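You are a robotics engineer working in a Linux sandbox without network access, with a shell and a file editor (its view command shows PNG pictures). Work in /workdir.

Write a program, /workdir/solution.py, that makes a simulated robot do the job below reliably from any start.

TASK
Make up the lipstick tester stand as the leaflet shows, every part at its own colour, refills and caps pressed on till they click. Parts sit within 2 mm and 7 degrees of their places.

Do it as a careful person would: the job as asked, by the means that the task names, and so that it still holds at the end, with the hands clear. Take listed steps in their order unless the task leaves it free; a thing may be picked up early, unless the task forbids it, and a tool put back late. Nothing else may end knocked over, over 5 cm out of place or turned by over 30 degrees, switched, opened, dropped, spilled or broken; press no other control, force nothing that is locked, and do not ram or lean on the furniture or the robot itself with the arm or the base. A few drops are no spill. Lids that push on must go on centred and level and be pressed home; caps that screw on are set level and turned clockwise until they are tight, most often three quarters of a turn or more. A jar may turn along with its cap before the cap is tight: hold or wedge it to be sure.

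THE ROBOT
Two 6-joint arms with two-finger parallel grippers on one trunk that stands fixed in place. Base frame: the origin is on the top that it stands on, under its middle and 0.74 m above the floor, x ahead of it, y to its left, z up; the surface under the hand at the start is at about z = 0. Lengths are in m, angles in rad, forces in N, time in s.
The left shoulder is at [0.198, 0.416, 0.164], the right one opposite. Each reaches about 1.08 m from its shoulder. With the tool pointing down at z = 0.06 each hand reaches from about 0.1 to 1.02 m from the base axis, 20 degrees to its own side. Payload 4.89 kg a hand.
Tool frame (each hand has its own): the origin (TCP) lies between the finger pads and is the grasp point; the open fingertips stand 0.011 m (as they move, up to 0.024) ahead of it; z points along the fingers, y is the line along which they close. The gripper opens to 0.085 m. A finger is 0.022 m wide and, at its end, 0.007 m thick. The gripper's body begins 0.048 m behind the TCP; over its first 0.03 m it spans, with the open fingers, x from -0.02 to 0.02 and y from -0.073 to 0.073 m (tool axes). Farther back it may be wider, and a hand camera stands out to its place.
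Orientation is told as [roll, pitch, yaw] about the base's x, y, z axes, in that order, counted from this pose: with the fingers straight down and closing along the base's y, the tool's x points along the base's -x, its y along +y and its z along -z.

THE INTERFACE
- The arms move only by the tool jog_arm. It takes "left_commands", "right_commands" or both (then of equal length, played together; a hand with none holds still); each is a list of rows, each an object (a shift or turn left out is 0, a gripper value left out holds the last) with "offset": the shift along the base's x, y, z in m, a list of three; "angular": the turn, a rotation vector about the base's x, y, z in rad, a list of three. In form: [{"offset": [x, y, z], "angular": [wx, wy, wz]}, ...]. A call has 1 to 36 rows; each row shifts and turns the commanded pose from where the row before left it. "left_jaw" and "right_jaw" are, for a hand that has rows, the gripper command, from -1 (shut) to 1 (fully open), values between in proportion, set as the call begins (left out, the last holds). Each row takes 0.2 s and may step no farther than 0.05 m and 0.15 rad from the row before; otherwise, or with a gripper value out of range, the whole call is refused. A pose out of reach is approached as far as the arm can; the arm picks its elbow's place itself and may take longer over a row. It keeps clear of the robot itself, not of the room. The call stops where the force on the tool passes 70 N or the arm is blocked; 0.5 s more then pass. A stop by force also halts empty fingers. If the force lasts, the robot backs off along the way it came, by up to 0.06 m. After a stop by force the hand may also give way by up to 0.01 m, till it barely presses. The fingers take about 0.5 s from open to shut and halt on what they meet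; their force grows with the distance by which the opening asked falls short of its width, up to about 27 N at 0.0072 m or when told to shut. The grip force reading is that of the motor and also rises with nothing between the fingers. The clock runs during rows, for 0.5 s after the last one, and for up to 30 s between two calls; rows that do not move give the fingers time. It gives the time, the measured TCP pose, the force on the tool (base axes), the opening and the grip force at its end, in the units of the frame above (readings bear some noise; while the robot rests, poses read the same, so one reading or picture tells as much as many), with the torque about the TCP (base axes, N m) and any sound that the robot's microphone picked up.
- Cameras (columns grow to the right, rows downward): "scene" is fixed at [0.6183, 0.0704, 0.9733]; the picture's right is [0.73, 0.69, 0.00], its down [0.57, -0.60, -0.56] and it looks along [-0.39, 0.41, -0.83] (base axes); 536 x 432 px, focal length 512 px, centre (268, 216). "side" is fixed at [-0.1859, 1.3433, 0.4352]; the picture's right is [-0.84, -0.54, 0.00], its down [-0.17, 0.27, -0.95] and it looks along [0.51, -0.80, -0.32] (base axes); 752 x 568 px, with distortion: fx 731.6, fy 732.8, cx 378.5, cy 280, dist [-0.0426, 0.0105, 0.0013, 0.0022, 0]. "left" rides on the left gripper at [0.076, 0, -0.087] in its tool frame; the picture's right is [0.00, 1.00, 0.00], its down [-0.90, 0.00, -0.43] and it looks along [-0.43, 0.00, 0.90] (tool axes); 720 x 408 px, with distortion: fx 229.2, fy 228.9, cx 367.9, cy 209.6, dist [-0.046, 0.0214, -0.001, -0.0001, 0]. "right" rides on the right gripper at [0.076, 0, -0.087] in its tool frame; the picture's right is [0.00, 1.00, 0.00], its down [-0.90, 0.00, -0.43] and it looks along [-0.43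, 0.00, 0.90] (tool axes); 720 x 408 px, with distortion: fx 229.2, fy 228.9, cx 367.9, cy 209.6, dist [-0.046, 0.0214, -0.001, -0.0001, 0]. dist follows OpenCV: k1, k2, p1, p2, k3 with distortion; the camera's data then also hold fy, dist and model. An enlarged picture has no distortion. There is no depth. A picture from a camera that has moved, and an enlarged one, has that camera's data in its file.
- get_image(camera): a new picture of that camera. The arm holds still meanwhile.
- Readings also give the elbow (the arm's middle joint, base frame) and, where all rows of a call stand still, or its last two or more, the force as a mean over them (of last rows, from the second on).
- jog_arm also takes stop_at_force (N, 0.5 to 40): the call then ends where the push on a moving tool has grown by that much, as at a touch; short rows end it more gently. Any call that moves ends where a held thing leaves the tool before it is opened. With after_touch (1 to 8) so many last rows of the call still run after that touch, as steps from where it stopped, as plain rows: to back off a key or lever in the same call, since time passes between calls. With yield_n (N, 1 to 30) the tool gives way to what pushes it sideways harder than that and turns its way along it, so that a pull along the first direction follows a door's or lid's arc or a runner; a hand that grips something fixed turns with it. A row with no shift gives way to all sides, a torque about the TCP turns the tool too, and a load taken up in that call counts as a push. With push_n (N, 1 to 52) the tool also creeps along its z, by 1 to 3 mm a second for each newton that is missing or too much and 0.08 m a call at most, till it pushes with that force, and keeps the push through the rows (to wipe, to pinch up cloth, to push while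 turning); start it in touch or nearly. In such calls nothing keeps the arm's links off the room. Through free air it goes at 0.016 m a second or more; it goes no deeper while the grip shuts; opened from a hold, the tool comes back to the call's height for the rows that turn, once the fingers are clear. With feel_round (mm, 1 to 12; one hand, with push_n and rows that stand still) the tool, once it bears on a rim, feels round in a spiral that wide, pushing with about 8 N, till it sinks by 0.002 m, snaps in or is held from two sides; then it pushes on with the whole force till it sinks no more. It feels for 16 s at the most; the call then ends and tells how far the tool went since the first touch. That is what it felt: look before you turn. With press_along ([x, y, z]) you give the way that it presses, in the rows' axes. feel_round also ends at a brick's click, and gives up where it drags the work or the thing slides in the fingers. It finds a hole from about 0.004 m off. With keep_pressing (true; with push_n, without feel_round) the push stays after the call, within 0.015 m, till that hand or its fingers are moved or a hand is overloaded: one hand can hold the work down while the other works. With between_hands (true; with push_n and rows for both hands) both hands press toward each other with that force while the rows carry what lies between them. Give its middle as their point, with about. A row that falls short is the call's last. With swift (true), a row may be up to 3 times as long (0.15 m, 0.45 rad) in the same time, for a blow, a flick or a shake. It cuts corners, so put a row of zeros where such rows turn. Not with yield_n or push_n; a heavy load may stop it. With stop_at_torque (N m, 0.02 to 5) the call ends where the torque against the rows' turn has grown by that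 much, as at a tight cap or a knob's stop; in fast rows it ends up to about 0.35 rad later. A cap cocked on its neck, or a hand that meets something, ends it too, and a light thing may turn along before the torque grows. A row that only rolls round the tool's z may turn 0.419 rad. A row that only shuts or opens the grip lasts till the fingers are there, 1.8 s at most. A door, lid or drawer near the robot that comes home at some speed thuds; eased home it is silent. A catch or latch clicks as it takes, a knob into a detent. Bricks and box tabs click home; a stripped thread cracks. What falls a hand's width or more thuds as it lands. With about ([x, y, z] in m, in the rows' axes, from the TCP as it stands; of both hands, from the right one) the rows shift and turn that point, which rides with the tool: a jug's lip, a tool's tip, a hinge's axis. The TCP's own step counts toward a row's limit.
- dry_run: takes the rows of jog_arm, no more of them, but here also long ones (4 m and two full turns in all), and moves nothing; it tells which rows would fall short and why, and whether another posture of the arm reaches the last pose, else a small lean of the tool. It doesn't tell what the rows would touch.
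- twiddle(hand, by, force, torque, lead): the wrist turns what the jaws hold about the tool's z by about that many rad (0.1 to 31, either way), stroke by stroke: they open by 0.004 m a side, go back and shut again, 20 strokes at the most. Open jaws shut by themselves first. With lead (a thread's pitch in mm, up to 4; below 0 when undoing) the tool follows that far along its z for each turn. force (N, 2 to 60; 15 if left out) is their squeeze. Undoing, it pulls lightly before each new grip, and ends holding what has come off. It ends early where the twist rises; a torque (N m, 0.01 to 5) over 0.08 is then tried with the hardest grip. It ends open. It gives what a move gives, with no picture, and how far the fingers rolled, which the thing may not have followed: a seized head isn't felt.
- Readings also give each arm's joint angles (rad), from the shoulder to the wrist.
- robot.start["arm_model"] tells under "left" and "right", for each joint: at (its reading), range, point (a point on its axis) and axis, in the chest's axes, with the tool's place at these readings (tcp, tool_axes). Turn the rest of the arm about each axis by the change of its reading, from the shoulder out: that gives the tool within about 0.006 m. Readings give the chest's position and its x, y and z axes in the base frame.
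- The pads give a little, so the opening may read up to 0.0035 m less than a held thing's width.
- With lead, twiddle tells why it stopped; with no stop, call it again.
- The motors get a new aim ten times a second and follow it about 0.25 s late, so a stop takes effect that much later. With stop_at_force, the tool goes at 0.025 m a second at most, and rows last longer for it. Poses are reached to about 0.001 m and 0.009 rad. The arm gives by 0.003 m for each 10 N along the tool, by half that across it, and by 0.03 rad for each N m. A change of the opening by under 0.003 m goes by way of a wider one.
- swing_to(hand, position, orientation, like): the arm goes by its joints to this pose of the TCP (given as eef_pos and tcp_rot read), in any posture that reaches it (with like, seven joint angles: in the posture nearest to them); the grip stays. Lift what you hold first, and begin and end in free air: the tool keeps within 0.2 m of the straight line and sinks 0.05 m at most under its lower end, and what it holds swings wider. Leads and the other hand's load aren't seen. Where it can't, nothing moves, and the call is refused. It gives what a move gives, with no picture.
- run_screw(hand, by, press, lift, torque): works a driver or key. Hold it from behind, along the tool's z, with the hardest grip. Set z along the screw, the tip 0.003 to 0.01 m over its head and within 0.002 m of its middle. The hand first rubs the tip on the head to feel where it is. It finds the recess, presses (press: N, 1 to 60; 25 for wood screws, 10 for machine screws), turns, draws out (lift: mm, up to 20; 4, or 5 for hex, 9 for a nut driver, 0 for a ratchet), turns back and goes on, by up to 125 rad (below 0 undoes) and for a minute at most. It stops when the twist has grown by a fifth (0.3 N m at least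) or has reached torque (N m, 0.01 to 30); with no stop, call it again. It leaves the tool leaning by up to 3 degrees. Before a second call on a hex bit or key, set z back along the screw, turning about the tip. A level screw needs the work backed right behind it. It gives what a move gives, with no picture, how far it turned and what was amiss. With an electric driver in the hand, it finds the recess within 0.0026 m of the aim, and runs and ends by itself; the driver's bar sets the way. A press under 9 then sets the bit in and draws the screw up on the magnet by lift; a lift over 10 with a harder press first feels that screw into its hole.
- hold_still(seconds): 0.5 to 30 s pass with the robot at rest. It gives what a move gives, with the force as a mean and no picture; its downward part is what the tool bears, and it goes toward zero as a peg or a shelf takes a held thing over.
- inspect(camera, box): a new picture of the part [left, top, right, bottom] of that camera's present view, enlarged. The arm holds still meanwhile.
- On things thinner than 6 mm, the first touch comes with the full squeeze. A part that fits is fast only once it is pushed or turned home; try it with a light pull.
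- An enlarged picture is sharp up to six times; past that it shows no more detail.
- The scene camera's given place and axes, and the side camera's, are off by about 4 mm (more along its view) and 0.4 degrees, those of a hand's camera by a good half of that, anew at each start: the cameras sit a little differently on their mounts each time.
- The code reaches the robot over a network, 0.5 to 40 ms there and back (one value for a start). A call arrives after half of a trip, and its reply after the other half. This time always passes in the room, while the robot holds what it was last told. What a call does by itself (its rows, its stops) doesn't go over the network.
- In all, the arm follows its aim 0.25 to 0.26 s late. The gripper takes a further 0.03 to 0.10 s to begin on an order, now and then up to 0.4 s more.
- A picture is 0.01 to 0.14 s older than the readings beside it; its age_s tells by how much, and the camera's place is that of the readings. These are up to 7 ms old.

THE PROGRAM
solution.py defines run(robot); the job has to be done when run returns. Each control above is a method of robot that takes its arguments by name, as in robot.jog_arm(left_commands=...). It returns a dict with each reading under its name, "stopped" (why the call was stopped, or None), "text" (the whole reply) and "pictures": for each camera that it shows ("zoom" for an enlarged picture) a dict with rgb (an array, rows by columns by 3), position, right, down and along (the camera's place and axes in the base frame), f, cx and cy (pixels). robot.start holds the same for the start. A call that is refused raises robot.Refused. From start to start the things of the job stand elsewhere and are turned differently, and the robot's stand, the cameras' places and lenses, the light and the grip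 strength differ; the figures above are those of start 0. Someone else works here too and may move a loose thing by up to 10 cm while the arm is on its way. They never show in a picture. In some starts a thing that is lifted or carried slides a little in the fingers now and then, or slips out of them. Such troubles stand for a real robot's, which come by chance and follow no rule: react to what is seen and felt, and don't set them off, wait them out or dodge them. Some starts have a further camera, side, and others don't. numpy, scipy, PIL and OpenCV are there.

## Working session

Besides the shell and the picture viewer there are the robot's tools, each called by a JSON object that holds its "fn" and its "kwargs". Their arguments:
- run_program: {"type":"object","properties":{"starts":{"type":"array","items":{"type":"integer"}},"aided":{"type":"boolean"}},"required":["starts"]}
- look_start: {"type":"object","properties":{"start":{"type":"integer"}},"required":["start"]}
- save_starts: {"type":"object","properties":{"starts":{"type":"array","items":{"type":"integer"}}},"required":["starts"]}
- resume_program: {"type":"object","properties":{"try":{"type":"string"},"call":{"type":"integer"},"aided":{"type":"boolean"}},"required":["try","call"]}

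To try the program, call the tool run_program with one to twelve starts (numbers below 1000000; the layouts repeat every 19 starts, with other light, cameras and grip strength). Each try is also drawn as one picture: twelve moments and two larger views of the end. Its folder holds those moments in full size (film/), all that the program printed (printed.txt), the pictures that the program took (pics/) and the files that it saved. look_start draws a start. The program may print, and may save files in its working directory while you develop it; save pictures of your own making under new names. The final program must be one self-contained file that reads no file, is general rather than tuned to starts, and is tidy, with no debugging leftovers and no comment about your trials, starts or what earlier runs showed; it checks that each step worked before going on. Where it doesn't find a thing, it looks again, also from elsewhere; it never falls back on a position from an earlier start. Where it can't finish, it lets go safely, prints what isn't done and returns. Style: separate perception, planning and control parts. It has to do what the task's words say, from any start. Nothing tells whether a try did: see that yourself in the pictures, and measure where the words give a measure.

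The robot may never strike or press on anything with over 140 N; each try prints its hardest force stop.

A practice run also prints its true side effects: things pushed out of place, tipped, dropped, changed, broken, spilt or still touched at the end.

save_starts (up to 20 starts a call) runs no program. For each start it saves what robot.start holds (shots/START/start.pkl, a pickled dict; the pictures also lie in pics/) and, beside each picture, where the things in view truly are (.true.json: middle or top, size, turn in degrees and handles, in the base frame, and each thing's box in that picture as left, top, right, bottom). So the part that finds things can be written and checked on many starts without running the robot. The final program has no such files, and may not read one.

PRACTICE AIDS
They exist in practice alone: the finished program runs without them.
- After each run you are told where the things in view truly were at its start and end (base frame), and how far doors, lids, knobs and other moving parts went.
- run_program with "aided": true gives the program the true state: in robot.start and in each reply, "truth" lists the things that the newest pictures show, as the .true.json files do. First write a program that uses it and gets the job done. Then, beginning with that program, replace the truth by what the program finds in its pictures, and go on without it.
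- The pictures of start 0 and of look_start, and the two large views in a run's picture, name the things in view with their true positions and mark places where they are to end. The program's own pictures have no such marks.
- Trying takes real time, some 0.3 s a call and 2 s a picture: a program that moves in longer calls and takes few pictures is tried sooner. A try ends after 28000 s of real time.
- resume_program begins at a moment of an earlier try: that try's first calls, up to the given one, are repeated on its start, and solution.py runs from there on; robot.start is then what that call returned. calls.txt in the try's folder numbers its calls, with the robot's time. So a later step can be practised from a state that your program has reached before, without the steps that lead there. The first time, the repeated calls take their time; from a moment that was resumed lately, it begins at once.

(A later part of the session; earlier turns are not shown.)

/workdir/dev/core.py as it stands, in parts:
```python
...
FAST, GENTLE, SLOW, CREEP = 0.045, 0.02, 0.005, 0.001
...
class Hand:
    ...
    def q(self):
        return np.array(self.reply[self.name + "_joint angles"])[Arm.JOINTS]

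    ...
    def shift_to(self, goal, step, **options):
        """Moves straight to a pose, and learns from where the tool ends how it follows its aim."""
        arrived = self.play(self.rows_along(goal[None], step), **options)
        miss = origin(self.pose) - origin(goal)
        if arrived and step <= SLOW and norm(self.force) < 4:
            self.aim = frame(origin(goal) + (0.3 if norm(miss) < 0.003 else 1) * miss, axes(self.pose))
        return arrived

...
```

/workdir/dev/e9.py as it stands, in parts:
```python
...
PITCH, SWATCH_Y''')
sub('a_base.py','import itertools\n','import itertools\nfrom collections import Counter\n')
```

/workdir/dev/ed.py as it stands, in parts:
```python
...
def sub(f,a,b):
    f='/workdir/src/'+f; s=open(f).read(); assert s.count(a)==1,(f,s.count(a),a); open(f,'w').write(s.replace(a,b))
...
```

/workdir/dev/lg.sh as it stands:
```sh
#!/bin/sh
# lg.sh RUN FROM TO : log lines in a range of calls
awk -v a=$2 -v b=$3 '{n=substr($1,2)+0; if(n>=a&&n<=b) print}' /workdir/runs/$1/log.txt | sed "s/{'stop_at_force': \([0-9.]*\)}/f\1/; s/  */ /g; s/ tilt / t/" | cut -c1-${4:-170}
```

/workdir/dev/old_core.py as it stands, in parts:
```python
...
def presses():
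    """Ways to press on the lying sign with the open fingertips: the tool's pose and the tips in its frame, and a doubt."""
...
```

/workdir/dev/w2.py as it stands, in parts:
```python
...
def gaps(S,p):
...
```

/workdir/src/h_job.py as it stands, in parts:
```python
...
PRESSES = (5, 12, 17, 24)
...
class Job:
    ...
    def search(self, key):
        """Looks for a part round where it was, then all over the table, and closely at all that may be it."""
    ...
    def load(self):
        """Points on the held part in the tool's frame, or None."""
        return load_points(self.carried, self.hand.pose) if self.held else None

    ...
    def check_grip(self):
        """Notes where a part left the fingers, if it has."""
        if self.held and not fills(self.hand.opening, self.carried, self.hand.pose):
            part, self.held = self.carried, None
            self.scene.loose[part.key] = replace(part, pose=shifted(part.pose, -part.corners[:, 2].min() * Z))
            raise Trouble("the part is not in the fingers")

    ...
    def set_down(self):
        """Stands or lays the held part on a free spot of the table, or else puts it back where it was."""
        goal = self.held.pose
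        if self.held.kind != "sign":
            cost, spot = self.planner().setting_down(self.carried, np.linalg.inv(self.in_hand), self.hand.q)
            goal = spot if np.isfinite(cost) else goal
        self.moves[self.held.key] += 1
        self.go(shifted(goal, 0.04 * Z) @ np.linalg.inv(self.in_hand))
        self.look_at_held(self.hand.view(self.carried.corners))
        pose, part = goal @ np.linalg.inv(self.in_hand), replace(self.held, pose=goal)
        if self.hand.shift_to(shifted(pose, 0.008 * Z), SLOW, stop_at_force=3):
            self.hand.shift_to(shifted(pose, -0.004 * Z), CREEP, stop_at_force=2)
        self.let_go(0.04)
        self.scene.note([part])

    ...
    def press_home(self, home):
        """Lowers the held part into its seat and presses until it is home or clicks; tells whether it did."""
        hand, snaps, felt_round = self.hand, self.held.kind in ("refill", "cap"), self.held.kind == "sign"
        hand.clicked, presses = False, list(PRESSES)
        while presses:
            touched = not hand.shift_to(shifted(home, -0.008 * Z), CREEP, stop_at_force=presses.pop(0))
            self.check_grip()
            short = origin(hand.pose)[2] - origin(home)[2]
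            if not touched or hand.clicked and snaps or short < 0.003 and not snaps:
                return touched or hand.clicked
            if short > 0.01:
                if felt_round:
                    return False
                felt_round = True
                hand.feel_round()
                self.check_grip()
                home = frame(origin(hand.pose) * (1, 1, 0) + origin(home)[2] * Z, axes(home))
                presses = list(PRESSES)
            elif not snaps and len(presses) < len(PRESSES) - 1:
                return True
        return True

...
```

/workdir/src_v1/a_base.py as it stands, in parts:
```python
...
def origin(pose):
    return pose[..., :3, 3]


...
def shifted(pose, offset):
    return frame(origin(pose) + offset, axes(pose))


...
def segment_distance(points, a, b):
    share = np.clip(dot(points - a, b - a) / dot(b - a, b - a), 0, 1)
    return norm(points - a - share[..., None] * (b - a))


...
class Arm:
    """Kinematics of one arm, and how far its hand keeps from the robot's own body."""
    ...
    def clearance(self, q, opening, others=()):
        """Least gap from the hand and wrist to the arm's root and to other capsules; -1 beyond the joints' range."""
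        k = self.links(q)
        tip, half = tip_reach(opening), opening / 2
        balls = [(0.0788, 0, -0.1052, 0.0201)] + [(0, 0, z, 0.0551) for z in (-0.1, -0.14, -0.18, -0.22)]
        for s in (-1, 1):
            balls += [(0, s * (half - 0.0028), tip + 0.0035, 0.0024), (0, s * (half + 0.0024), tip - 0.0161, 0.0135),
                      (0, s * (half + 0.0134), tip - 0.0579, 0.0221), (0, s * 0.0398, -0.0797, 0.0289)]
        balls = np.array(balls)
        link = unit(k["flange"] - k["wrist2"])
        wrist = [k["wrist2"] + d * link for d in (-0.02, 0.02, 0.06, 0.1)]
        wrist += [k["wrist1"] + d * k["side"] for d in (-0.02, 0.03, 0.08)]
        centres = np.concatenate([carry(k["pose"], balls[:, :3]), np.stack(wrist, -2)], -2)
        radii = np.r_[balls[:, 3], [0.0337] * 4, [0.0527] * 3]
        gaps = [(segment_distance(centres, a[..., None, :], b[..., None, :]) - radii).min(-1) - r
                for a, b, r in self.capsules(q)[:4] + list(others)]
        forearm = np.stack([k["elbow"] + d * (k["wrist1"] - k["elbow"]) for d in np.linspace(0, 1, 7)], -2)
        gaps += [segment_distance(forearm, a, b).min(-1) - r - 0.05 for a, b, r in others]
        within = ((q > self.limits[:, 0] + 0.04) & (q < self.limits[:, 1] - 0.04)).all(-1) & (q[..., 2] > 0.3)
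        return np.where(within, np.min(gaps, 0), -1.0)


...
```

```bash
cd /workdir && cat src/f_plan.py
```

```text
# ======================================================================================
# Planning
# ======================================================================================

# The height on a part at which the pads begin, that of its axis as it lies, and the turns that leave it alike.
GRIP_FROM = {"case": 0.018, "refill": 0.0235, "cap": 0.018, "sign": 0.074}
LYING_HEIGHT = {"case": 0.011, "refill": 0.0105, "cap": 0.0105}
LIKE_TURNS = {"case": 4, "refill": 24, "cap": 24, "sign": 2}

# How much wider than a part the fingers open; how far before a grip they halt; how high a part is lined up.
WIDE, AJAR = 0.018, 0.009
HOVER, SAFE_HEIGHT = 0.06, 0.115

# Gaps to things on the table, and the cost of a pose by the number of them that it keeps.
MARGINS = (0.0, 0.003, 0.006, 0.009, 0.015, 0.024)
FINGER_COST = np.array([np.inf, 8, 3, 1.2, 0.5, 0.1, 0])
BODY_COST = np.array([np.inf, 20, 8, 3, 1.5, 0.4, 0])
SET_DOWN_COST, LAY_DOWN_COST = 5.0, 15.0


@functools.lru_cache(maxsize=64)
def hand_skin(opening):
    """Points on the fingers, and on the rest of the hand."""
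    solids = hand_solids(opening)
    return (np.concatenate([s.skin(0.005) for s in solids if s.high > -0.025]),
            np.concatenate([s.skin(0.011) for s in solids if s.high <= -0.025]))


@dataclass(eq=False)
class Hold:
    """A way to hold a part.

    It has the tool's pose in the part's frame, the opening in the grip and on the way there, a cost for its risk,
    the number of like poses round the part's axis, and whether the part can be pressed home in it.
    """
    pose: np.ndarray
    width: float
    opening: float
    doubt: float
    turns: int
    lean: float
    bite: float
    fits: bool


def make_hold(part, lean, bite=0.009, start=None, play=WIDE, askew=False):
    """The tool leans about its closing line; the pads begin at a height on the part and bite so far past its axis."""
    kind, rotation = part.kind, turn(np.radians(lean) * Y) @ DOWN
    height = (start or GRIP_FROM[kind]) + bite * abs(rotation[2, 2]) + PAD_HALF_WIDTH * abs(rotation[0, 2])
    pose = frame(height * Z + (bite - tip_reach(WIDTH[kind])) * rotation[:, 2], rotation)
    shallow = max(0.009 - bite - 0.008 * abs(rotation[2, 2]) * (abs(lean) > 42), 0)
    edge_on = kind == "sign" and lean > -5
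    doubt = 200 * shallow + 20 * (0.009 - bite) + 200 * (WIDE - play) + askew * (3 + 1000 * (0.009 - bite)) + bool(start) + 2 * edge_on
    opening = WIDTH[kind] * (1.4 if askew else 1) + play
    fits = not start and not askew and -30 <= lean <= 76 and bite > -0.005
    return Hold(pose, WIDTH[kind], opening, doubt, 24 if askew else LIKE_TURNS[kind], lean, bite, fits)


def usual_holds(part):
    """Holds from which a part can be pressed home."""
    leans = (0, 10, -10, 20, -20, 30, -30, 40) + (() if part.kind == "sign" else (50, 60, 68, 75, -45, -55))
    bites = (0.009,) if part.tilt < 0.3 or part.kind == "sign" else (0.009, 0.006, 0.004, 0.0025, 0.001)
    return [make_hold(part, lean, bite) for lean in leans for bite in bites]


def corner_holds(sign, play=WIDE, higher=0.0):
    """Holds all along the sign's top edge and round its upper corners."""
    return [replace(hold, pose=shifted(hold.pose, aside * X + higher * Z), doubt=hold.doubt + 20 * abs(aside) + 200 * higher, fits=True)
            for hold in (make_hold(sign, lean, play=play) for lean in range(-60, 91, 15))
            for aside in (-0.052, -0.03, 0, 0.03, 0.052) if aside * hold.lean > 0 or abs(hold.lean) <= 30]


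def awkward_holds(part):
    """Holds for a part that is hard to get at; most are only good for moving it to a better place."""
    if part.kind == "sign":
        return corner_holds(part) + corner_holds(part, AJAR) + corner_holds(part, AJAR, 0.01)
    if part.tilt < 0.3:
        bites = [(bite, False) for bite in (0.009, 0.005, 0.001, -0.004, -0.0065)] + [(0.009, True), (0.001, True)]
        return [make_hold(part, lean, bite, None, play, askew) for lean in (-45, -30, -15, 0, 15, 30, 40, 50, 60)
                for play in (WIDE, AJAR) for bite, askew in (bites if part.kind == "case" else bites[:2])]
    if part.tilt > np.pi - 0.3:
        return [make_hold(part, side * lean, bite, start, play) for side in (1, -1) for lean in (120, 132, 144, 162, 180)
                for bite in (0.009, 0.004, 0.001) for start in (0.002, 0.008) for play in (WIDE, AJAR)]
    return [make_hold(part, side * lean, bite, start, play) for side in (1, -1) for lean in range(28, 156, 8)
            for bite in (0.008, 0.004, 0.001, -0.001) for start in (None, 0.016, 0.010, 0.004) for play in (WIDE, AJAR)]


def endwise_holds(part):
    """Holds by the two ends, for a part that lies along something; for a refill they are the last resort."""
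    length = HEIGHT[part.kind]
    return [Hold(frame(length / 2 * Z + (bite - tip_reach(length)) * X + aside * Y, np.array([side * Y, side * Z, X]).T),
                 length, length + play, 2 + 200 * (WIDE - play) + 20 * (part.kind == "refill"), 24, 0, bite, False)
            for side in (1, -1) for aside in (0, 0.007, -0.007) for bite in (0.006, 0.002) for play in (WIDE, AJAR)]


def sign_touches():
    """Ways to press on the lying sign with the open fingers: the tool's pose and the tips in its frame, and a cost."""
    places = [(0, 0, yaw) for yaw in range(0, 360, 30)]
    places += [(side * 0.036, 0, yaw) for side in (1, -1) for yaw in (0, 180)]
    places += [(0, side * 0.056, yaw) for side in (1, -1) for yaw in (90, 270)]
    for (x, y, yaw), lean in itertools.product(places, np.radians([0, 20, -20, 35, -35])):
        touch = np.linalg.inv(flat_sign(0 * X, 0.0)) @ pointing_down((x, y, WIDTH["sign"]), np.radians(yaw))
        tool = touch @ frame(0 * X, turn(lean * Y)) @ frame((np.sign(lean) * PAD_HALF_WIDTH, 0, -tip_reach(FULL_OPENING)))
        doubt = 0.5 * bool(x or y) + 3 * abs(lean) + 1.5 * (not y) * np.sin(np.radians(yaw)) ** 2
        yield tool, carry(touch, np.array([0.046 * Y, -0.046 * Y])), doubt


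def span(part, tool):
    """How far apart a part keeps the fingers."""
    return (HEIGHT if abs(part.pose[:3, 2] @ tool[:3, 1]) > 0.85 else WIDTH)[part.kind]


def fills(opening, part, tool):
    """Whether the opening is what it should be with this part between the fingers."""
    return max(span(part, tool) - 0.0055, 0.0015) < opening < span(part, tool) + 0.011


def ways_to_hold(part):
    """Families of holds, the better ones first, each with the part as the closing fingers will turn it."""
    yield part, usual_holds(part)
    yield part, awkward_holds(part)
    if part.kind != "sign" and abs(part.pose[2, 2]) < 0.6:
        yield replace(part), endwise_holds(part)
    if part.kind != "sign" and abs(part.pose[2, 2]) < 0.2:
        for skew in np.radians([20, -20, 40, -40]):
            play = AJAR + (2 * PAD_HALF_WIDTH * abs(np.sin(skew)) + WIDTH[part.kind]) / np.cos(skew) - WIDTH[part.kind]
            start = HEIGHT[part.kind] / 2 - PAD_HALF_WIDTH + 0.003 * (part.kind == "refill")
            holds = [replace(make_hold(part, side * lean, bite, start, play), doubt=3 + 5 * abs(skew))
                     for side in (1, -1) for lean in range(28, 156, 8) for bite in (0.005, 0.001)]
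            yield replace(part, pose=nudged(part, np.r_[0 * X, skew * Z])), holds


def like_poses(part, count):
    """The poses that differ from a part's own by equal turns about its axis."""
    return part.pose @ standing(np.zeros(3), np.arange(count) * 2 * np.pi / count)


def backed(poses, distance):
    """Tool poses drawn back along the fingers."""
    return poses @ frame(-distance * Z)


def rise(part):
    """How far a part has to go straight up to come free."""
    return 0.012 if part.corners[:, 2].min() < 0.003 else 0.03


def clamped(part, tool, opening):
    """A part as the closing fingers leave it: midway between them and square to them, or a case by two corners."""
    inside = np.linalg.inv(tool) @ part.pose
    if span(part, tool) > WIDTH[part.kind]:
        return replace(part, pose=shifted(part.pose, tool[:3, 1] * ((origin(tool) - part.middle) @ tool[:3, 1])))
    axis = unit(inside[:3, 2] * (1, 0, 1))
    squared = frame(carry(inside, HEIGHT[part.kind] / 2 * Z[None])[0] * (1, 0, 1) - HEIGHT[part.kind] / 2 * axis,
                    np.stack([np.cross(Y, axis), Y, axis], -1))
    askew = part.kind == "case" and part.tilt < 0.3 and opening > WIDTH["case"] + 0.005
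    return replace(part, pose=tool @ squared @ standing(np.zeros(3), askew * np.pi / 4))


def nearest_like(goal, pose):
    """Of the poses that look the same as a goal, the one nearest to this pose."""
    spin = bearing((axes(goal.pose).T @ axes(pose))[:, 1]) - np.pi / 2
    spin -= wrap(spin, 2 * np.pi / LIKE_TURNS[goal.kind]) * (goal.kind in ("case", "sign"))
    return goal.pose @ standing(np.zeros(3), spin)


def load_points(part, tool):
    """Points on a held part, in the tool's frame."""
    return carry(np.linalg.inv(tool), part.skin(0.008))


def survey_pose(base, reach, azimuth, height):
    """The tool pointing down, with the wide side of the picture along the arm."""
    return pointing_down(base * (1, 1, 0) + reach * heading(azimuth) + height * Z, azimuth - np.pi / 2)


def next_part(scene, base, setbacks):
    """The part to do next: of the first unfinished step, the one with the fewest setbacks and the nearest seat.

    A cap that will stand in the shoulder's way goes last in its step.
    """
    def rank(key):
        reach = norm((scene.seat(*key).middle - base)[:2])
        return setbacks[key] // 3, key[0] == "cap" and reach < 0.21, reach
    return next((min(set(step) - scene.seated, key=rank) for step in STEPS if not scene.seated.issuperset(step)), None)


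class Planner:
    """Chooses grasps, places and routes that keep clear of the robot's body and of what stands on the table."""

    def __init__(self, arm, others, scene, part_key=None):
        self.arm, self.others, self.scene = arm, others, scene
        self.heights, self.rests = scene.relief(part_key), {}
        self.grown = np.array([cv2.dilate(self.heights, disc(margin)) for margin in MARGINS + (0.045,)])
        points = np.concatenate([thing.skin(0.015) for thing in scene.things(part_key)])
        self.tall = points[(points[:, 2] > 0.07) & (norm(points - arm.base) < 0.3)]
        extremes = np.percentile(np.argwhere(scene.table)[:, ::-1], (0.1, 99.9), 0)
        self.bounds = TABLE_GRID.low + TABLE_GRID.cell * extremes

    def room(self, points, layers=slice(len(MARGINS))):
        """How many of the margins all points (in the last but one axis) keep."""
        cells = np.clip(np.int32(TABLE_GRID.cells(points) + 0.5), 0, np.array(TABLE_GRID.shape[::-1]) - 1)
        return (points[..., 2] > self.grown[layers][:, cells[..., 1], cells[..., 0]] + 0.0012).all(-1).sum(0)

    def shoulder_cost(self, q, points):
        """The shoulder hangs low over the table, so it must keep off tall things near the arm's base."""
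        gap = self.arm.shoulder_gap(q, points)
        return np.where(gap > 0.002, 5 * ramp(gap, 0.022, 0.002), np.inf)

    def elbow_cost(self, q):
        """The camera does not see what stands on the floor behind the arm, so the elbow should stay near the table."""
        ends = np.stack(self.arm.capsules(q)[5][:2], -2)[..., :2]
        return 14 * ramp(abs(ends - np.clip(ends, *self.bounds)).sum(-1).max(-1), 0.2, 0.28) ** 2

    def cost(self, poses, opening, load=None):
        """What each tool pose costs for being near to things; infinite where it is not allowed."""
        fingers, body = hand_skin(round(opening, 3))
        cost = np.full(len(poses), np.inf)
        outposts = np.concatenate([square(PAD_HALF_WIDTH, opening / 2 + out) + (tip_reach(opening) - back) * Z
                                   for out, back in ((0, 0), (0.008, 0), (0.015, 0.01), (0.03, 0.036))])
        index = np.flatnonzero(self.room(carry(poses, outposts), slice(1)))
        if len(index) > 600:
            for some in np.array_split(index, len(index) // 300):
                cost[some] = self.cost(poses[some], opening, load)
            return cost
        q = self.arm.joints(poses[index])
        gap = self.arm.clearance(np.nan_to_num(q, nan=9.0), opening, self.others)
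        index, q, gap = (a[gap > 0.003] for a in (index, q, gap))
        wrist = np.concatenate([np.linspace(a, b, 5, axis=-2) - r * Z for a, b, r in self.arm.capsules(q)[6:9]], -2)
        cost[index] = (2 * ramp(gap, 0.025, 0.007) + 8 * ramp(gap, 0.007, 0.003) + self.shoulder_cost(q, self.tall) + self.elbow_cost(q)
                       + np.where(self.room(wrist, slice(-1, None)), 0, np.inf) + BODY_COST[self.room(carry(poses[index], body))])
        if load is not None:
            cost[index] += self.shoulder_cost(q, carry(poses[index], load))
            fingers = np.concatenate([fingers, load])
        cost[index] += FINGER_COST[self.room(carry(poses[index], fingers))]
        return cost

    def worst(self, stages):
        """The greatest cost of each candidate over several stages, each given as poses and opening."""
        cost = np.zeros(len(stages[0][0]))
        for poses, opening in stages:
            good = np.isfinite(cost)
            cost[good] = np.maximum(cost[good], self.cost(poses[good], opening))
        return cost

    def sight(self, poses, thing):
        """For each tool pose, the share of a thing's upper half that the camera sees past the other things."""
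        points = np.linspace(thing.middle, thing.ends[1], 3)
        lines = np.linspace(points, carry(poses, CAMERA_EYE[None]), 90, axis=-2)
        return self.room(lines[..., 5:, :], slice(1)).mean(-1)

    def effort(self, poses, q):
        """A small cost for leaning the tool and for moving the joints far."""
        lean = np.arccos(np.clip(-poses[:, 2, 2], -1, 1))
        return lean + 0.5 * ramp(-poses[:, 2, 0], 0, 1) + 0.15 * np.nan_to_num(abs(self.arm.joints(poses) - q).max(-1))

    def picks(self, part, holds, q):
        """For each hold that can be had: its cost, the best tool pose for it, and the hold; the cheapest first."""
        found = []
        for width, opening, turns in sorted({(hold.width, hold.opening, hold.turns) for hold in holds}):
            group = [hold for hold in holds if (hold.width, hold.opening, hold.turns) == (width, opening, turns)]
            poses = (like_poses(part, turns) @ np.array([hold.pose for hold in group])[:, None]).reshape(-1, 4, 4)
            stages = [(poses, opening), (poses, width), (shifted(poses, rise(part) * Z), width)]
            stages += [(backed(poses, HOVER * share), opening) for share in (0.3, 0.6, 1)]
            cost = self.worst(stages) + self.effort(poses, q)
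            good = np.isfinite(cost)
            cost[good] += 1.5 * (1 - self.sight(poses[good], part))
            found += [(costs.min() + hold.doubt, options[costs.argmin()], hold) for hold, costs, options
                      in zip(group, cost.reshape(-1, turns), poses.reshape(-1, turns, 4, 4)) if np.isfinite(costs.min())]
        return sorted(found, key=lambda pick: pick[0])

    def lowering(self, part, goals, hold, lift, q):
        """The cost of lowering a held part to each of these goals, letting go and rising again."""
        poses, opening = goals @ hold, span(part, part.pose @ hold) + AJAR
        return self.worst([(shifted(poses, lift * share * Z), opening) for share in (0, 0.3, 0.6, 1)]) + self.effort(poses, q)

    def fitting(self, part, hold, q):
        """The cost of pressing a held part home, and the best pose of the part for that."""
        goals = like_poses(self.scene.seat(*part.key), LIKE_TURNS[part.kind])
        cost = self.lowering(part, goals, hold, SAFE_HEIGHT - SEAT[part.kind], q)
        marks = carry(np.linalg.inv(shifted(goals @ hold, 0.03 * Z)), swatch_middles(self.scene.stand.pose)).reshape(-1, 3)
        hidden = np.any([solid.hides(CAMERA_EYE, marks, 0.005) for solid in hand_solids(WIDTH[part.kind])[1:]], 0)
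        cost += 0.3 * hidden.reshape(-1, 4).sum(1) + 2 * ramp(hold[2, 2], -0.6, -0.25)
        cost += self.shoulder_cost(np.nan_to_num(self.arm.joints(goals @ hold)), self.scene.seat(*part.key).skin(0.015))
        return cost.min(), goals[cost.argmin()]

    def pressing(self, part, q):
        """The best way to grip a part that stands in its seat, in the form that transfer gives."""
        play = WIDE if part.key == SIGN else AJAR
        picks = self.picks(part, [make_hold(part, lean, play=play) for lean in (0, 15, -15, 30, -30, 45)], q)
        return (*picks[0][1:], True) if picks else None

    def free_spots(self, near, count=5):
        """Places on the table with room all round, within easy reach, the nearest first."""
        room = cv2.distanceTransform(np.uint8(self.scene.table & (self.heights == 0)), cv2.DIST_L2, 5) * TABLE_GRID.cell
        cells = np.argwhere(room[::4, ::4] > 0.03) * 4
        points = np.c_[TABLE_GRID.low + TABLE_GRID.cell * cells[:, ::-1], np.zeros(len(cells))]
        reach = norm((points - self.arm.base)[:, :2])
        cost = norm(points - near) + 12 * np.maximum(0.08 - room[tuple(cells.T)], 0) + 5 * np.maximum(abs(reach - 0.36) - 0.1, 0)
        spots = []
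        for point in points[np.argsort(cost)[:800]]:
            if len(spots) < count and all(norm(point - spot) > 0.05 for spot in spots):
                spots.append(point)
        return spots

    def resting_poses(self, part, q):
        """Poses for a part on free spots: upright, lying and on its head, each with the cost of going on from there."""
        if part.key not in self.rests:
            places = np.reshape(self.free_spots(part.middle * (1, 1, 0)), (-1, 1, 3))
            spots = standing(places, np.radians(np.arange(0, 360, 15))).reshape(-1, 4, 4)
            level = frame(LYING_HEIGHT[part.kind] * Z - HEIGHT[part.kind] / 2 * X, turn(np.pi / 2 * Y))
            lying = (spots[:, None] @ level @ standing(np.zeros(3), np.arange(4) * np.pi / 2)).reshape(-1, 4, 4)
            upturned = spots @ frame(HEIGHT[part.kind] * Z, DOWN)
            hold = make_hold(part, 56, 0.0025)
            tools = lying @ hold.pose
            onward = self.worst([(backed(tools, far), hold.opening) for far in (0, HOVER)]) + self.effort(tools, q)
            costs = np.r_[np.zeros(len(spots)), LAY_DOWN_COST + onward.reshape(-1, 4).min(1).repeat(4),
                          np.full(len(spots), 3 * LAY_DOWN_COST)]
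            self.rests[part.key] = np.concatenate([spots, lying, upturned]), costs
        return self.rests[part.key]

    def setting_down(self, part, hold, q):
        """The cost of putting a held part on a free spot, and its pose there."""
        goals, onward = self.resting_poses(part, q)
        cost = self.lowering(part, goals, hold, 0.04, q) + onward
        return (cost.min(), goals[cost.argmin()]) if len(goals) else (np.inf, None)

    def transfer(self, part, q, reluctance=0.0, homeward=True):
        """The best way to take a part: its cost, then the tool's pose, the hold and whether it can go straight home."""
        least, best, detour = np.inf, None, None
        for turned, holds in ways_to_hold(part):
            picks = self.picks(turned, holds, q) if least > SET_DOWN_COST + 3 + LAY_DOWN_COST * (turned is not part) else []
            for cost, pose, hold in picks:
                if homeward and hold.fits and cost < least:
                    cost += self.fitting(part, hold.pose, self.arm.joints(pose))[0]
                    if cost < least:
                        least, best = cost, (pose, hold, True)
            if part.kind == "sign" or least < SET_DOWN_COST + 2:
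                continue
            if detour is None:
                upright = usual_holds(replace(part, pose=np.eye(4)))
                detour = SET_DOWN_COST + reluctance + min(20, *(self.fitting(part, hold.pose, q)[0] for hold in upright))
            unlike = {(pick[2].lean, pick[2].bite > 0.005): pick for pick in picks[::-1]}
            for cost, pose, hold in sorted(unlike.values(), key=lambda pick: pick[0]):
                if cost + detour < least:
                    cost += detour + self.setting_down(part, hold.pose, self.arm.joints(pose))[0]
                    if cost < least:
                        least, best = cost, (pose, hold, False)
        return least, best

    def blocker(self, part, q):
        """The loose neighbour most in the way of taking a part, if it could be taken without such neighbours."""
        near = [other for other in self.scene.loose.values()
                if other.key != part.key and other.kind != "sign" and norm(other.middle - part.middle) < 0.12]
        rest = {key: other for key, other in self.scene.loose.items() if other not in near}
        plan = near and Planner(self.arm, self.others, replace(self.scene, loose=rest), part.key).transfer(part, q)[1]
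        if not plan:
            return None
        hand = carry(plan[0], np.concatenate(hand_skin(round(plan[1].opening, 3))))
        return min(near, key=lambda other: segment_distance(hand, *other.ends).min())

    def overhang_cost(self, sign, poses, q):
        """The cost of taking the sign home from each of these poses, in which it lies out over the table's edge."""
        cost = np.full(len(poses), np.inf)
        for hold in corner_holds(sign):
            tools = (poses[:, None] @ like_poses(replace(sign, pose=np.eye(4)), 2) @ hold.pose).reshape(-1, 4, 4)
            taking = self.worst([(backed(tools, far), hold.opening) for far in (0, -0.005, HOVER)]).reshape(-1, 2).min(1)
            if np.isfinite(taking).any():
                cost = np.minimum(cost, taking + hold.doubt + self.fitting(sign, hold.pose, q)[0])
        return cost

    def slide_tolls(self, yaws, rows, columns, places):
        """What it costs the lying sign to pass each of some places on the table, at each heading."""
        reach, inward = norm((places - self.arm.base)[..., :2]), places[..., 0] - self.bounds[0, 0]
        toll = 1 + 4 * ramp(reach, 0.26, 0.19)
        toll += 50 * (ramp(reach, 0.19, 0.17) + ramp(reach, 0.66, 0.72) + ramp(inward, 0.12, 0.06))
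        toll += 2 * (cv2.dilate(self.heights, disc(0.11)) > 0.09)[rows, columns]
        offsets = np.stack(np.meshgrid(*[np.arange(-32, 33) * TABLE_GRID.cell] * 2, [0]), -1)[:, :, 0]
        covers = [(abs(offsets @ heading(yaw)) < 0.05) & (abs(offsets @ heading(yaw + np.pi / 2)) < 0.07) for yaw in yaws]
        taken = np.float32(self.grown[2] > 0)
        return toll + 3 * np.sqrt([abs(cv2.filter2D(taken, -1, np.float32(cover))[rows, columns]) for cover in covers])

    def slide_path(self, sign, q):
        """Poses in which a fallen sign slides to the table's left edge, where the fingers can take it; or None."""
        yaws, top = np.radians(np.arange(0, 360, 15)), bearing(sign.pose[:3, 2])
        rows, columns = np.mgrid[self.scene.edge_row - 6:0:-4, :TABLE_GRID.shape[1]:4]
        places = np.stack([columns, rows, 0 * rows], -1) * TABLE_GRID.cell + np.r_[TABLE_GRID.low, 0]
        toll = self.slide_tolls(yaws, rows, columns, places)
        total = np.full(toll.shape, np.inf)
        total[np.argmin(abs(wrap(yaws - top)))].flat[np.argmin(norm(places - sign.middle))] = 0
        for _ in range(120):
            slid = ndimage.minimum_filter(total, (1, 3, 3))
            total = np.minimum(total, np.minimum(slid, ndimage.minimum_filter1d(slid, 3, 0, mode="wrap") + 0.9) + toll)
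        handy = (abs(places[0, :, 0] - self.arm.base[0] - 0.36) < 0.14) & (np.arange(rows.shape[1]) % 2 == 0)
        ends = np.argwhere(np.isfinite(total[:, 0]) & handy)
        overhanging = flat_sign(places[0, ends[:, 1]], yaws[ends[:, 0]])
        cost = 0.03 * total[:, 0][tuple(ends.T)] + self.overhang_cost(sign, overhanging, q)
        if not np.isfinite(cost).any():
            return None
        nodes, steps = [np.insert(ends[cost.argmin()], 1, 0)], np.array(list(itertools.product((-1, 0, 1), repeat=3)))
        while total[tuple(nodes[-1])] > 0:
            near = nodes[-1] + steps
            near = np.c_[near[:, 0] % len(yaws), np.clip(near[:, 1:], 0, np.array(rows.shape) - 1)]
            nodes.append(near[np.argmin(total[tuple(near.T)] + 0.9 * abs(steps[:, 0]) + 0.02 * norm(steps))])
        return np.array([flat_sign(sign.middle, top)] + [flat_sign(places[r, c], yaws[k]) for k, r, c in nodes[-2::-1]])

    def dragging(self, sign, path):
        """Tool poses that press on the sign with the open fingertips and take it as far along a path as they can."""
        best, edge = (np.inf, []), TABLE_GRID.point(self.scene.edge_row, 0)[1]
        face = sign.pose[:3, 1] / sign.pose[2, 1]
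        for press, tips, doubt in sign_touches():
            tools, tips = path @ press, carry(path, tips)
            levels = sign.middle[2] - (tips[0] - sign.middle)[:, :2] @ face[:2]
            high = max(levels.max() - WIDTH["sign"] / 2, 0) * (norm(origin(path) - origin(path[0])) < 0.06)
            cost = self.cost(shifted(tools, high[:, None] * Z + 0.002 * Z), FULL_OPENING)
            jumps = np.r_[0, abs(np.diff(self.arm.joints(tools), axis=0)).max(1)]
            borne = (tips[..., 1].max(1) < edge + 0.03) & (tips[..., 1].min(1) < edge - 0.012)
            count = np.logical_and.accumulate((cost < 9) & (jumps < 1) & borne).sum()
            if count > 1:
                worth = cost[:count].max() + 2 * (len(path) - count) + 300 * np.ptp(levels) + doubt
                best = min(best, (worth, shifted(tools[:count], high[0] * Z)), key=lambda b: b[0])
        return best[1]

    def climbs(self, pose, height, opening, load):
        """The best way from a pose up to where the hand and its load pass over everything, and its cost."""
        points = np.concatenate(hand_skin(round(opening, 3)) + (() if load is None else (load,)))
        up = max(0.0, height - carry(pose, points)[:, 2].min())
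        out = unit((origin(pose) - self.arm.base) * (1, 1, 0))
        ways = [between(pose, shifted(pose, up * Z + far * out), 8) for far in (0, 0.03, 0.06, 0.1, 0.15, -0.04, -0.08)]
        ways += [between(pose, backed(pose, far), 8) for far in (0.06, 0.12) if far * -pose[2, 2] >= up]
        costs = self.cost(np.concatenate(ways), opening, load).reshape(len(ways), 8)
        reached = np.isfinite(self.arm.joints(np.array(ways))).all(-1)
        stuck = np.logical_and.accumulate(np.isinf(costs), 1) & (np.arange(8) < 5) & reached
        costs = np.where(stuck, 100, costs)[:, 1:].mean(1) + 2 * norm(origin(np.array(ways)[:, -1]) - origin(pose))
        return ways[costs.argmin()], costs.min()

    def route(self, start, goal, opening, load=None):
        """Legs of tool poses from start to goal: straight if it is near, else up, across by the joints and down."""
        direct = between(start, goal, 8)
        if norm(origin(goal) - origin(start)) < 0.07 and norm(rotvec(axes(goal) @ axes(start).T)) < 0.5:
            if np.isfinite(self.cost(direct[1:], opening, load)).all():
                return [direct]
        best = (np.inf, None)
        for height in (SAFE_HEIGHT + 0.015, 0.18, 0.24, 0.30):
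            (up, first), (down, last) = (self.climbs(pose, height, opening, load) for pose in (start, goal))
            if not np.isfinite(first + last):
                continue
            ends = self.arm.joints(np.array([up[-1], down[-1]]))
            for stops in self.detours(ends, height):
                across = self.arm.links(np.concatenate([np.linspace(a, b, int(abs(b - a).max() / 0.05) + 2)[1:]
                                                        for a, b in zip(stops, stops[1:])]))["pose"]
                cost = self.cost(across, opening, load).max() + 0.3 * len(stops) + 5 * height
                best = min(best, (cost, [up, across, between(down[-1], goal, 8)]), key=lambda b: b[0])
                if best[0] < 3.5:
                    return best[1]
        return best[1]

    def detours(self, ends, height):
        """Joint postures to pass through: none, then ones with the tool upright at an easy reach."""
        yield ends
        for reach in (0.32, 0.42):
            easy = self.arm.joints(pointing_down(self.arm.base * (1, 1, 0) + reach * X + (height + 0.07) * Z, 0.0))
            first, last = (np.r_[end[0], easy[1:5], end[5]] for end in ends)
            yield ends[0], (first + last) / 2, ends[1]
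            yield ends[0], first, last, ends[1]

    def viewpoints(self, thing, opening, q, count, height, load=None):
        """Tool poses from which the camera looks down on a thing from different sides."""
        point = thing.middle
        yaws, aside = combinations(np.radians(np.arange(0, 360, 20)), (0.0, 0.06, 0.12, 0.18))
        out = unit((point - self.arm.base) * (1, 1, 0))
        poses = pointing_down(point * (1, 1, 0) + height * Z + aside[:, None] * out + 0.02 * heading(yaws), yaws)
        if thing.kind == "sign":
            poses, aside = np.concatenate([poses @ frame(side * Y) for side in (0.11, -0.11)]), np.tile(aside, 2)
        eyes = carry(poses, CAMERA_EYE[None])[:, 0]
        toward_fingers = -dot(poses[:, :3, 0], unit(point - eyes))
        cost = (self.cost(poses, opening, load) + self.effort(poses, q) + 10 * aside
                + 12 * ramp(toward_fingers, 0.45, 0.65) + 5 * (1 - self.sight(poses, thing)))
        chosen = []
        while len(chosen) < count and np.isfinite(cost.min()):
            chosen.append(poses[cost.argmin()])
            cost = cost + 6 * ramp(norm(eyes - eyes[cost.argmin()]), 0.15, 0.0)
        return chosen
```

```bash
cd /workdir && cat dev/ed.py && cat dev/resume.py && cat dev/mkstate.py && sh dev/lg.sh 035_start202 0 1000 150 | tail -60 | head -45
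```

```text
import re
def sub(f,a,b):
    f='/workdir/src/'+f; s=open(f).read(); assert s.count(a)==1,(f,s.count(a),a); open(f,'w').write(s.replace(a,b))
def block(f,start,end,new):
    """Replaces from the text `start` up to (not including) the text `end` (None: end of file)."""
    f='/workdir/src/'+f; s=open(f).read(); assert s.count(start)==1,(f,s.count(start),start); i=s.index(start); j=len(s) if end is None else s.index(end,i+1)
    open(f,'w').write(s[:i]+new+s[j:])

# ---- practice only: go on from a saved state
def _unplain(x):
    if isinstance(x, tuple) and len(x) == 2 and x[0] in ('Thing', 'Scene') and isinstance(x[1], dict):
        return globals()[x[0]](**{k: _unplain(v) for k, v in x[1].items()})
    if isinstance(x, dict): return {k: _unplain(v) for k, v in x.items()}
    return type(x)(_unplain(v) for v in x) if isinstance(x, (list, tuple)) else x
_S = pickle.load(open('/workdir/dev/state.pkl', 'rb'))
_rinit = _Rec.__init__
def _ri(self, robot):
    _rinit(self, robot); self.start = dict(robot.start, arm_model=_S[2]['arm_model'], pictures=_S[2]['pictures']); self.start['chest position'] = _S[2]['chest position']
_Rec.__init__ = _ri
def _park(self): self.others = TRUNK + self.idle.arm.capsules(self.idle.q)
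def _survey(self):
    self.scene = _unplain(_S[0]); self.hand.camera.__dict__.update(_S[1]); _surveyed(self, None)
Job.park_idle_arm, Job.first_survey = _park, _survey
from rl import *
# mkstate.py RUN CALL : the job's state for resume_program, from the first event with a scene after that call
R=Run(sys.argv[1]); n=int(sys.argv[2]); e=[e for e in R.events if e[1]>n and any(isinstance(x,c.Scene) for x in e[2])][0]; sc=R.scene(e)
def plain(x):
    if isinstance(x,(c.Thing,c.Scene)): return (type(x).__name__,{k:plain(v) for k,v in vars(x).items()})
    if isinstance(x,dict): return {k:plain(v) for k,v in x.items()}
    return type(x)(plain(v) for v in x) if isinstance(x,(list,tuple)) else x
pickle.dump((plain(sc),e[4][2],R.start),open('/workdir/dev/state.pkl','wb')); print(e[0],e[1],len(sc.seated),list(sc.loose))
#231 422s see_seated 3 orange case s0.84 d(-0.3 0.9 0.6) a(0.0 0.0 0.0) err (-0.3 0.7 0.6) t0/0
#231 422s see_seated 3 red case s0.76 d(0.4 0.2 0.7) a(0.0 0.0 0.0) err (-0.3 0.7 0.7) t0/0
#231 422s see_seated 3 pink refill s0.68 d(-0.3 -0.2 -0.5) a(0.0 0.0 0.0) err (-0.6 -0.1 0.0) t0/0
#231 422s see_seated 3 purple refill s0.55 d(0.0 -0.3 -0.6) a(0.0 0.0 0.0) err (-0.6 0.1 -0.1) t0/0
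#231 422s TROUBLE the part does not go in
#231 422s bring_home [('refill', 'orange')]
#231 422s transfer c1.1 lean 10 doubt 0.0 direct True
#234 428s see_loose None
#234 428s TROUBLE the part is not where it was
#234 428s bring_home [('refill', 'orange')]
#234 428s search [('refill', 'orange')]
#242 447s locate_stand stand s0.68 d(-0.0 -0.3 0.0) a(0.0 0.0 -0.3) err (-0.8 -0.1 0.0) t0/0
#242 447s find_parts pink cap 0.75 err (0.6 -0.2 0.0) t0/0; orange refill 0.66 err (-0.4 0.4 -0.6) tilt 97/97; purple cap 0.64 err (0.0 -0.7 0.0) tilt
#242 447s transfer c18.5 lean 68 doubt 2.6 direct False
#244 456s see_loose orange refill s0.92 d(-0.1 -0.4 0.0) a(0.0 -0.0 -2.4) err (-0.5 0.0 -0.6) t97/97
#246 459s jog f4 (178.0 738.4 39.9) F (-1.0 -1.0 -0.1) w34.5 
#247 461s jog f4 (176.2 734.9 33.4) F (0.0 -0.8 -0.6) w34.5 
#249 462s see_gripped orange refill s0.80 d(-0.9 0.6 0.2) a(0.0 0.0 0.0) err (-0.9 0.6 0.7) t97/96
#250 463s set_down 
#252 470s see_held orange refill s0.80 d(-0.0 0.1 0.2) a(0.3 0.5 0.0) err (-1.0 -1.3 0.4) t0/1
#253 472s jog f3 (154.5 769.4 30.8) F (-0.5 0.2 0.4) w20.7 
#254 474s jog f2 (155.9 769.3 23.8) F (0.6 0.1 0.0) w20.7 STOP 10 touch 
#257 478s bring_home [('refill', 'orange')]
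#257 478s transfer c1.4 lean 20 doubt 0.0 direct True
#259 480s TROUBLE the arm did not get where it was sent
#259 480s bring_home [('refill', 'red')]
#259 480s transfer c1.6 lean 30 doubt 0.0 direct True
#260 481s TROUBLE the arm did not get where it was sent
#260 481s bring_home [('refill', 'red')]
#260 481s search [('refill', 'red')]
#261 482s TROUBLE the arm did not get where it was sent
#261 482s bring_home [('refill', 'red')]
#261 482s search [('refill', 'red')]
#262 483s TROUBLE the arm did not get where it was sent
#262 483s bring_home [('refill', 'orange')]
#262 483s search [('refill', 'orange')]
#263 484s TROUBLE the arm did not get where it was sent
#263 484s bring_home [('refill', 'orange')]
#263 484s search [('refill', 'orange')]
#264 484s TROUBLE the arm did not get where it was sent
#264 484s bring_home [('refill', 'orange')]
#264 484s search [('refill', 'orange')]
#265 485s TROUBLE the arm did not get where it was sent
#265 485s bring_home [('refill', 'red')]
#265 485s search [('refill', 'red')]
```

```bash
cd /workdir && cat dev/rl.py | head -60; cat build.sh; ls runs | tail -15
```

```text
import sys,pickle,cv2,glob,numpy as np
sys.path.insert(0,'/workdir'); sys.path.insert(0,'/workdir/dev')
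import core as c
from lib import overlay,tname,mont
def unplain(x):
    if isinstance(x,tuple) and len(x)==2 and x[0] in('Thing','Scene') and isinstance(x[1],dict):
        f={k:unplain(v) for k,v in x[1].items()}; o=object.__new__(getattr(c,x[0])); o.__dict__.update(f); x[0]=='Scene' and o.__dict__.setdefault('carving',None); return o
    if isinstance(x,dict): return {k:unplain(v) for k,v in x.items()}
    return type(x)(unplain(v) for v in x) if isinstance(x,(list,tuple)) else x
def decode(p): return cv2.imread(p['file'])[...,::-1].copy() if 'file' in p else cv2.imdecode(p['rgb'],1)
class Run:
    def __init__(s,name):
        s.name=name
        d=pickle.load(open(glob.glob(f'/workdir/runs/{name}*/rec.pkl')[0] if not name[-1].isdigit() else f'/workdir/runs/{name}/rec.pkl','rb')); s.calls,s.start=d['calls'],d['start']; s.events=unplain(d['events'])
        F=sorted(glob.glob(f'/workdir/runs/{name}/pics/*.png'),key=lambda f:int(f.split('/')[-1].split('_')[0])); F=[f for f in F if not f.split('/')[-1].startswith('000')]
        P=[p for _,_,r in s.calls for p in r['pictures'].values()]
        if len(F)==len(P):
            for f,p in zip(F,P): p['file']=f
    def pic(s,n,cam=None):
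        P=s.calls[n-1][2]['pictures']; p=dict(P[cam] if cam else list(P.values())[0]); p['rgb']=decode(p); return p
    def view(s,e):
        cam=object.__new__(c.Camera); cam.__dict__.update(e[4][2]); return c.View(s.pic(e[1]),e[4][0],e[4][1],cam)
    def views(s,e):
        cam=object.__new__(c.Camera); cam.__dict__.update(e[4][2]); arm=c.Arm('left',s.start); return [c.View(s.pic(n),t,o,cam,arm.capsules(arm.joints(t))[:5]) for n,t,o in e[6]]
    def scene(s,e):
        import zlib; sc=[x for x in e[2] if isinstance(x,c.Scene)][0]; sc.clutter,sc.table=pickle.loads(zlib.decompress(pickle.load(open(f'/workdir/runs/{s.name}/maps.pkl','rb')))); return sc
    def ev(s,name,n=None): return [e for e in s.events if e[0]==name and (n is None or e[1]==n)]
class Done(Exception): pass
class Fake:
    """Plays the recorded replies back, whatever is asked."""
    def __init__(s,R,upto): s.R,s.n,s.upto,s.start=R,0,upto,R.start
    class Refused(Exception): pass
    def __getattr__(s,name):
        def call(**k):
            if s.n>=s.upto: raise Done()
            n,_,r=s.R.calls[s.n]; s.n+=1
            if n!=name: raise Done('diverged at %d: %s/%s'%(s.n,name,n))
            return dict(r,pictures={a:dict(p,rgb=decode(p)) for a,p in r['pictures'].items()})
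        return call
def replay(name,upto,mod=c):
    R=Run(name); job=mod.Job(Fake(R,upto))
    try: job.work()
    except (Done,mod.Trouble) as e: print("done",e)
    return R,job
cd /workdir; cat src/*.py > dev/core.py
if [ "$1" = rec ]; then cat dev/core.py dev/rec.py $2 > solution.py; fi
if [ "$1" = final ]; then python3 dev/wrap.py dev/core.py solution.py; fi
034_start191
034_start192
035_start182
035_start193
035_start194
035_start195
035_start196
035_start197
035_start198
035_start199
035_start200
035_start201
035_start202
035_start203
036_start0
```

```bash
cd /workdir/dev && cat > p1.py <<'EOF'
from ed import *
sub('a_base.py','''        forearm = np.stack([k["elbow"]''','''        elbow, wrist1 = (k[end][..., None, :] + 0.03 * k["side"][..., None, :] for end in ("elbow", "wrist1"))
        gaps.append((segment_distance(centres[..., 5:13, :], elbow, wrist1) - radii[5:13]).min(-1) - 0.072)
        forearm = np.stack([k["elbow"]''')
sub('a_base.py','''"""Least gap from the hand and wrist to the arm's root and to other capsules; -1 beyond the joints' range."""''','''"""Least gap from the hand and wrist to the rest of the arm and to other capsules; -1 beyond the joints' range."""''')
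sub('h_job.py','''            self.hand.shift_to(shifted(pose, -0.004 * Z), CREEP, stop_at_force=2)''','''            self.hand.shift_to(shifted(pose, -0.018 * Z), CREEP, stop_at_force=2)''')
sub('h_job.py','''        hand.clicked, presses = False, list(PRESSES)
        while presses:
            touched = not hand.shift_to(shifted(home, -0.008 * Z), CREEP, stop_at_force=presses.pop(0))
            self.check_grip()
            short = origin(hand.pose)[2] - origin(home)[2]
''','''        hand.clicked, presses, beyond = False, list(PRESSES), 0.02
        while presses:
            touched = not hand.shift_to(shifted(home, -beyond * Z), CREEP, stop_at_force=presses.pop(0))
            self.check_grip()
            short = origin(hand.pose)[2] - origin(home)[2]
            beyond = max(0.008, 0.01 - short)
''')
EOF
python3 p1.py && cd .. && sh build.sh && cd dev && cat > w3.py <<'EOF'
from rl import *
import re
st,D=pickle.load(open('/workdir/runs/036_start0/dry.pkl','rb')); arm=c.Arm('left',st)
ok,bad=[],[]
for o,Q,t in D:
    m=re.search(r"row (\d+): the arm would meet",t)
    if m: n=int(m.group(1))-1; ok.append(np.r_[o,Q[n-1]]); bad.append(np.r_[o,Q[n]])
    else: ok.append(np.r_[o,Q[-1]])
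ok.append(np.r_[0.0343,-1.05,0.48,2.53,3.04,2.747,-1.592]); bad.append(np.r_[0.0343,-1.05,0.42,2.53,2.97,2.747,-1.592])
ok,bad=np.array(ok),np.array(bad)
g=lambda S:np.array([arm.clearance(s[1:],s[0]) for s in S])
gb,go=g(bad),g(ok)
print(len(bad),np.percentile(gb,(0,25,50,75,90,100))*1000, gb[-1]*1000)
print(len(ok),np.percentile(go,(0,5,25,50,75))*1000,go[-1]*1000)
print(np.round(bad[gb>0],2))
# poses used in earlier runs
import glob
for n in sorted(glob.glob('/workdir/runs/03[345]_*')):
    d=pickle.load(open(n+'/rec.pkl','rb')); Q=[(r['left_gripper_width'],np.array(r['left_joint angles'])[c.Arm.JOINTS]) for _,_,r in d['calls'] if 'left_joint angles' in r]
    L=np.array([q[4]-np.pi/2 for o,q in Q]); i=L.argmax()
    if L[i]>0.8: print(n[-12:],round(np.degrees(L[i])),round(1000*arm.clearance(Q[i][1],Q[i][0])))
EOF
OMP_NUM_THREADS=1 python3 w3.py
```

```text
104 [-13.6072  -4.1448  -1.9874   1.6021   6.2469   9.1533] 0.34422330359831776
409 [ -8.5868  -2.0935   8.8671  26.3176 165.2132] 0.34422330359826225
[[ 0.04 -1.54  0.25  1.4   1.5   2.75 -2.36]
 [ 0.04 -1.54  0.25  1.4   1.5   2.75  0.79]
 [ 0.04 -1.54  0.25  1.4   1.8   2.75 -2.36]
 [ 0.04 -1.54  0.25  1.4   1.8   2.75  0.79]
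 [ 0.04 -1.54  0.25  1.4   2.1   2.75 -2.36]
 [ 0.04 -1.54  0.25  1.4   2.1   2.75  0.79]
 [ 0.04 -1.54  0.25  1.4   2.4   2.75 -2.36]
 [ 0.04 -1.54  0.25  1.4   2.4   2.75  0.79]
 [ 0.04 -1.54  0.25  1.4   2.7   2.75 -2.36]
 [ 0.04 -1.54  0.25  1.4   2.7   2.75  0.79]
 [ 0.08 -1.54  0.25  1.4   1.5   2.64 -2.36]
 [ 0.08 -1.54  0.25  1.4   1.5   2.64 -1.83]
 [ 0.08 -1.54  0.25  1.4   1.5   2.81 -1.31]
 [ 0.08 -1.54  0.25  1.4   1.5   2.64  0.79]
 [ 0.08 -1.54  0.25  1.4   1.5   2.64  1.31]
 [ 0.08 -1.54  0.25  1.4   1.5   2.81  1.83]
 [ 0.08 -1.54  0.25  1.4   2.4   2.58 -2.36]
 [ 0.08 -1.54  0.25  1.4   2.4   2.58 -1.83]
 [ 0.08 -1.54  0.25  1.4   2.4   2.75 -1.31]
 [ 0.08 -1.54  0.25  1.4   2.4   2.58  0.79]
 [ 0.08 -1.54  0.25  1.4   2.4   2.58  1.31]
 [ 0.08 -1.54  0.25  1.4   2.4   2.75  1.83]
 [ 0.08 -1.54  0.25  1.4   3.    2.58 -2.36]
 [ 0.08 -1.54  0.25  1.4   3.    2.58 -1.83]
 [ 0.08 -1.54  0.25  1.4   3.    2.81 -1.31]
 [ 0.08 -1.54  0.25  1.4   3.    2.58  0.79]
 [ 0.08 -1.54  0.25  1.4   3.    2.58  1.31]
 [ 0.08 -1.54  0.25  1.4   3.    2.81  1.83]
 [ 0.08 -1.54  0.25  1.4   3.3   2.64 -2.36]
 [ 0.08 -1.54  0.25  1.4   3.3   2.64 -1.83]
 [ 0.08 -1.54  0.25  1.4   3.3   2.81 -1.31]
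 [ 0.08 -1.54  0.25  1.4   3.3   2.64  0.79]
 [ 0.08 -1.54  0.25  1.4   3.3   2.64  1.31]
 [ 0.08 -1.54  0.25  1.4   3.3   2.81  1.83]
 [ 0.03 -1.05  0.42  2.53  2.97  2.75 -1.59]]
034_start183 60 31
035_start198 65 14
035_start202 68 0
```

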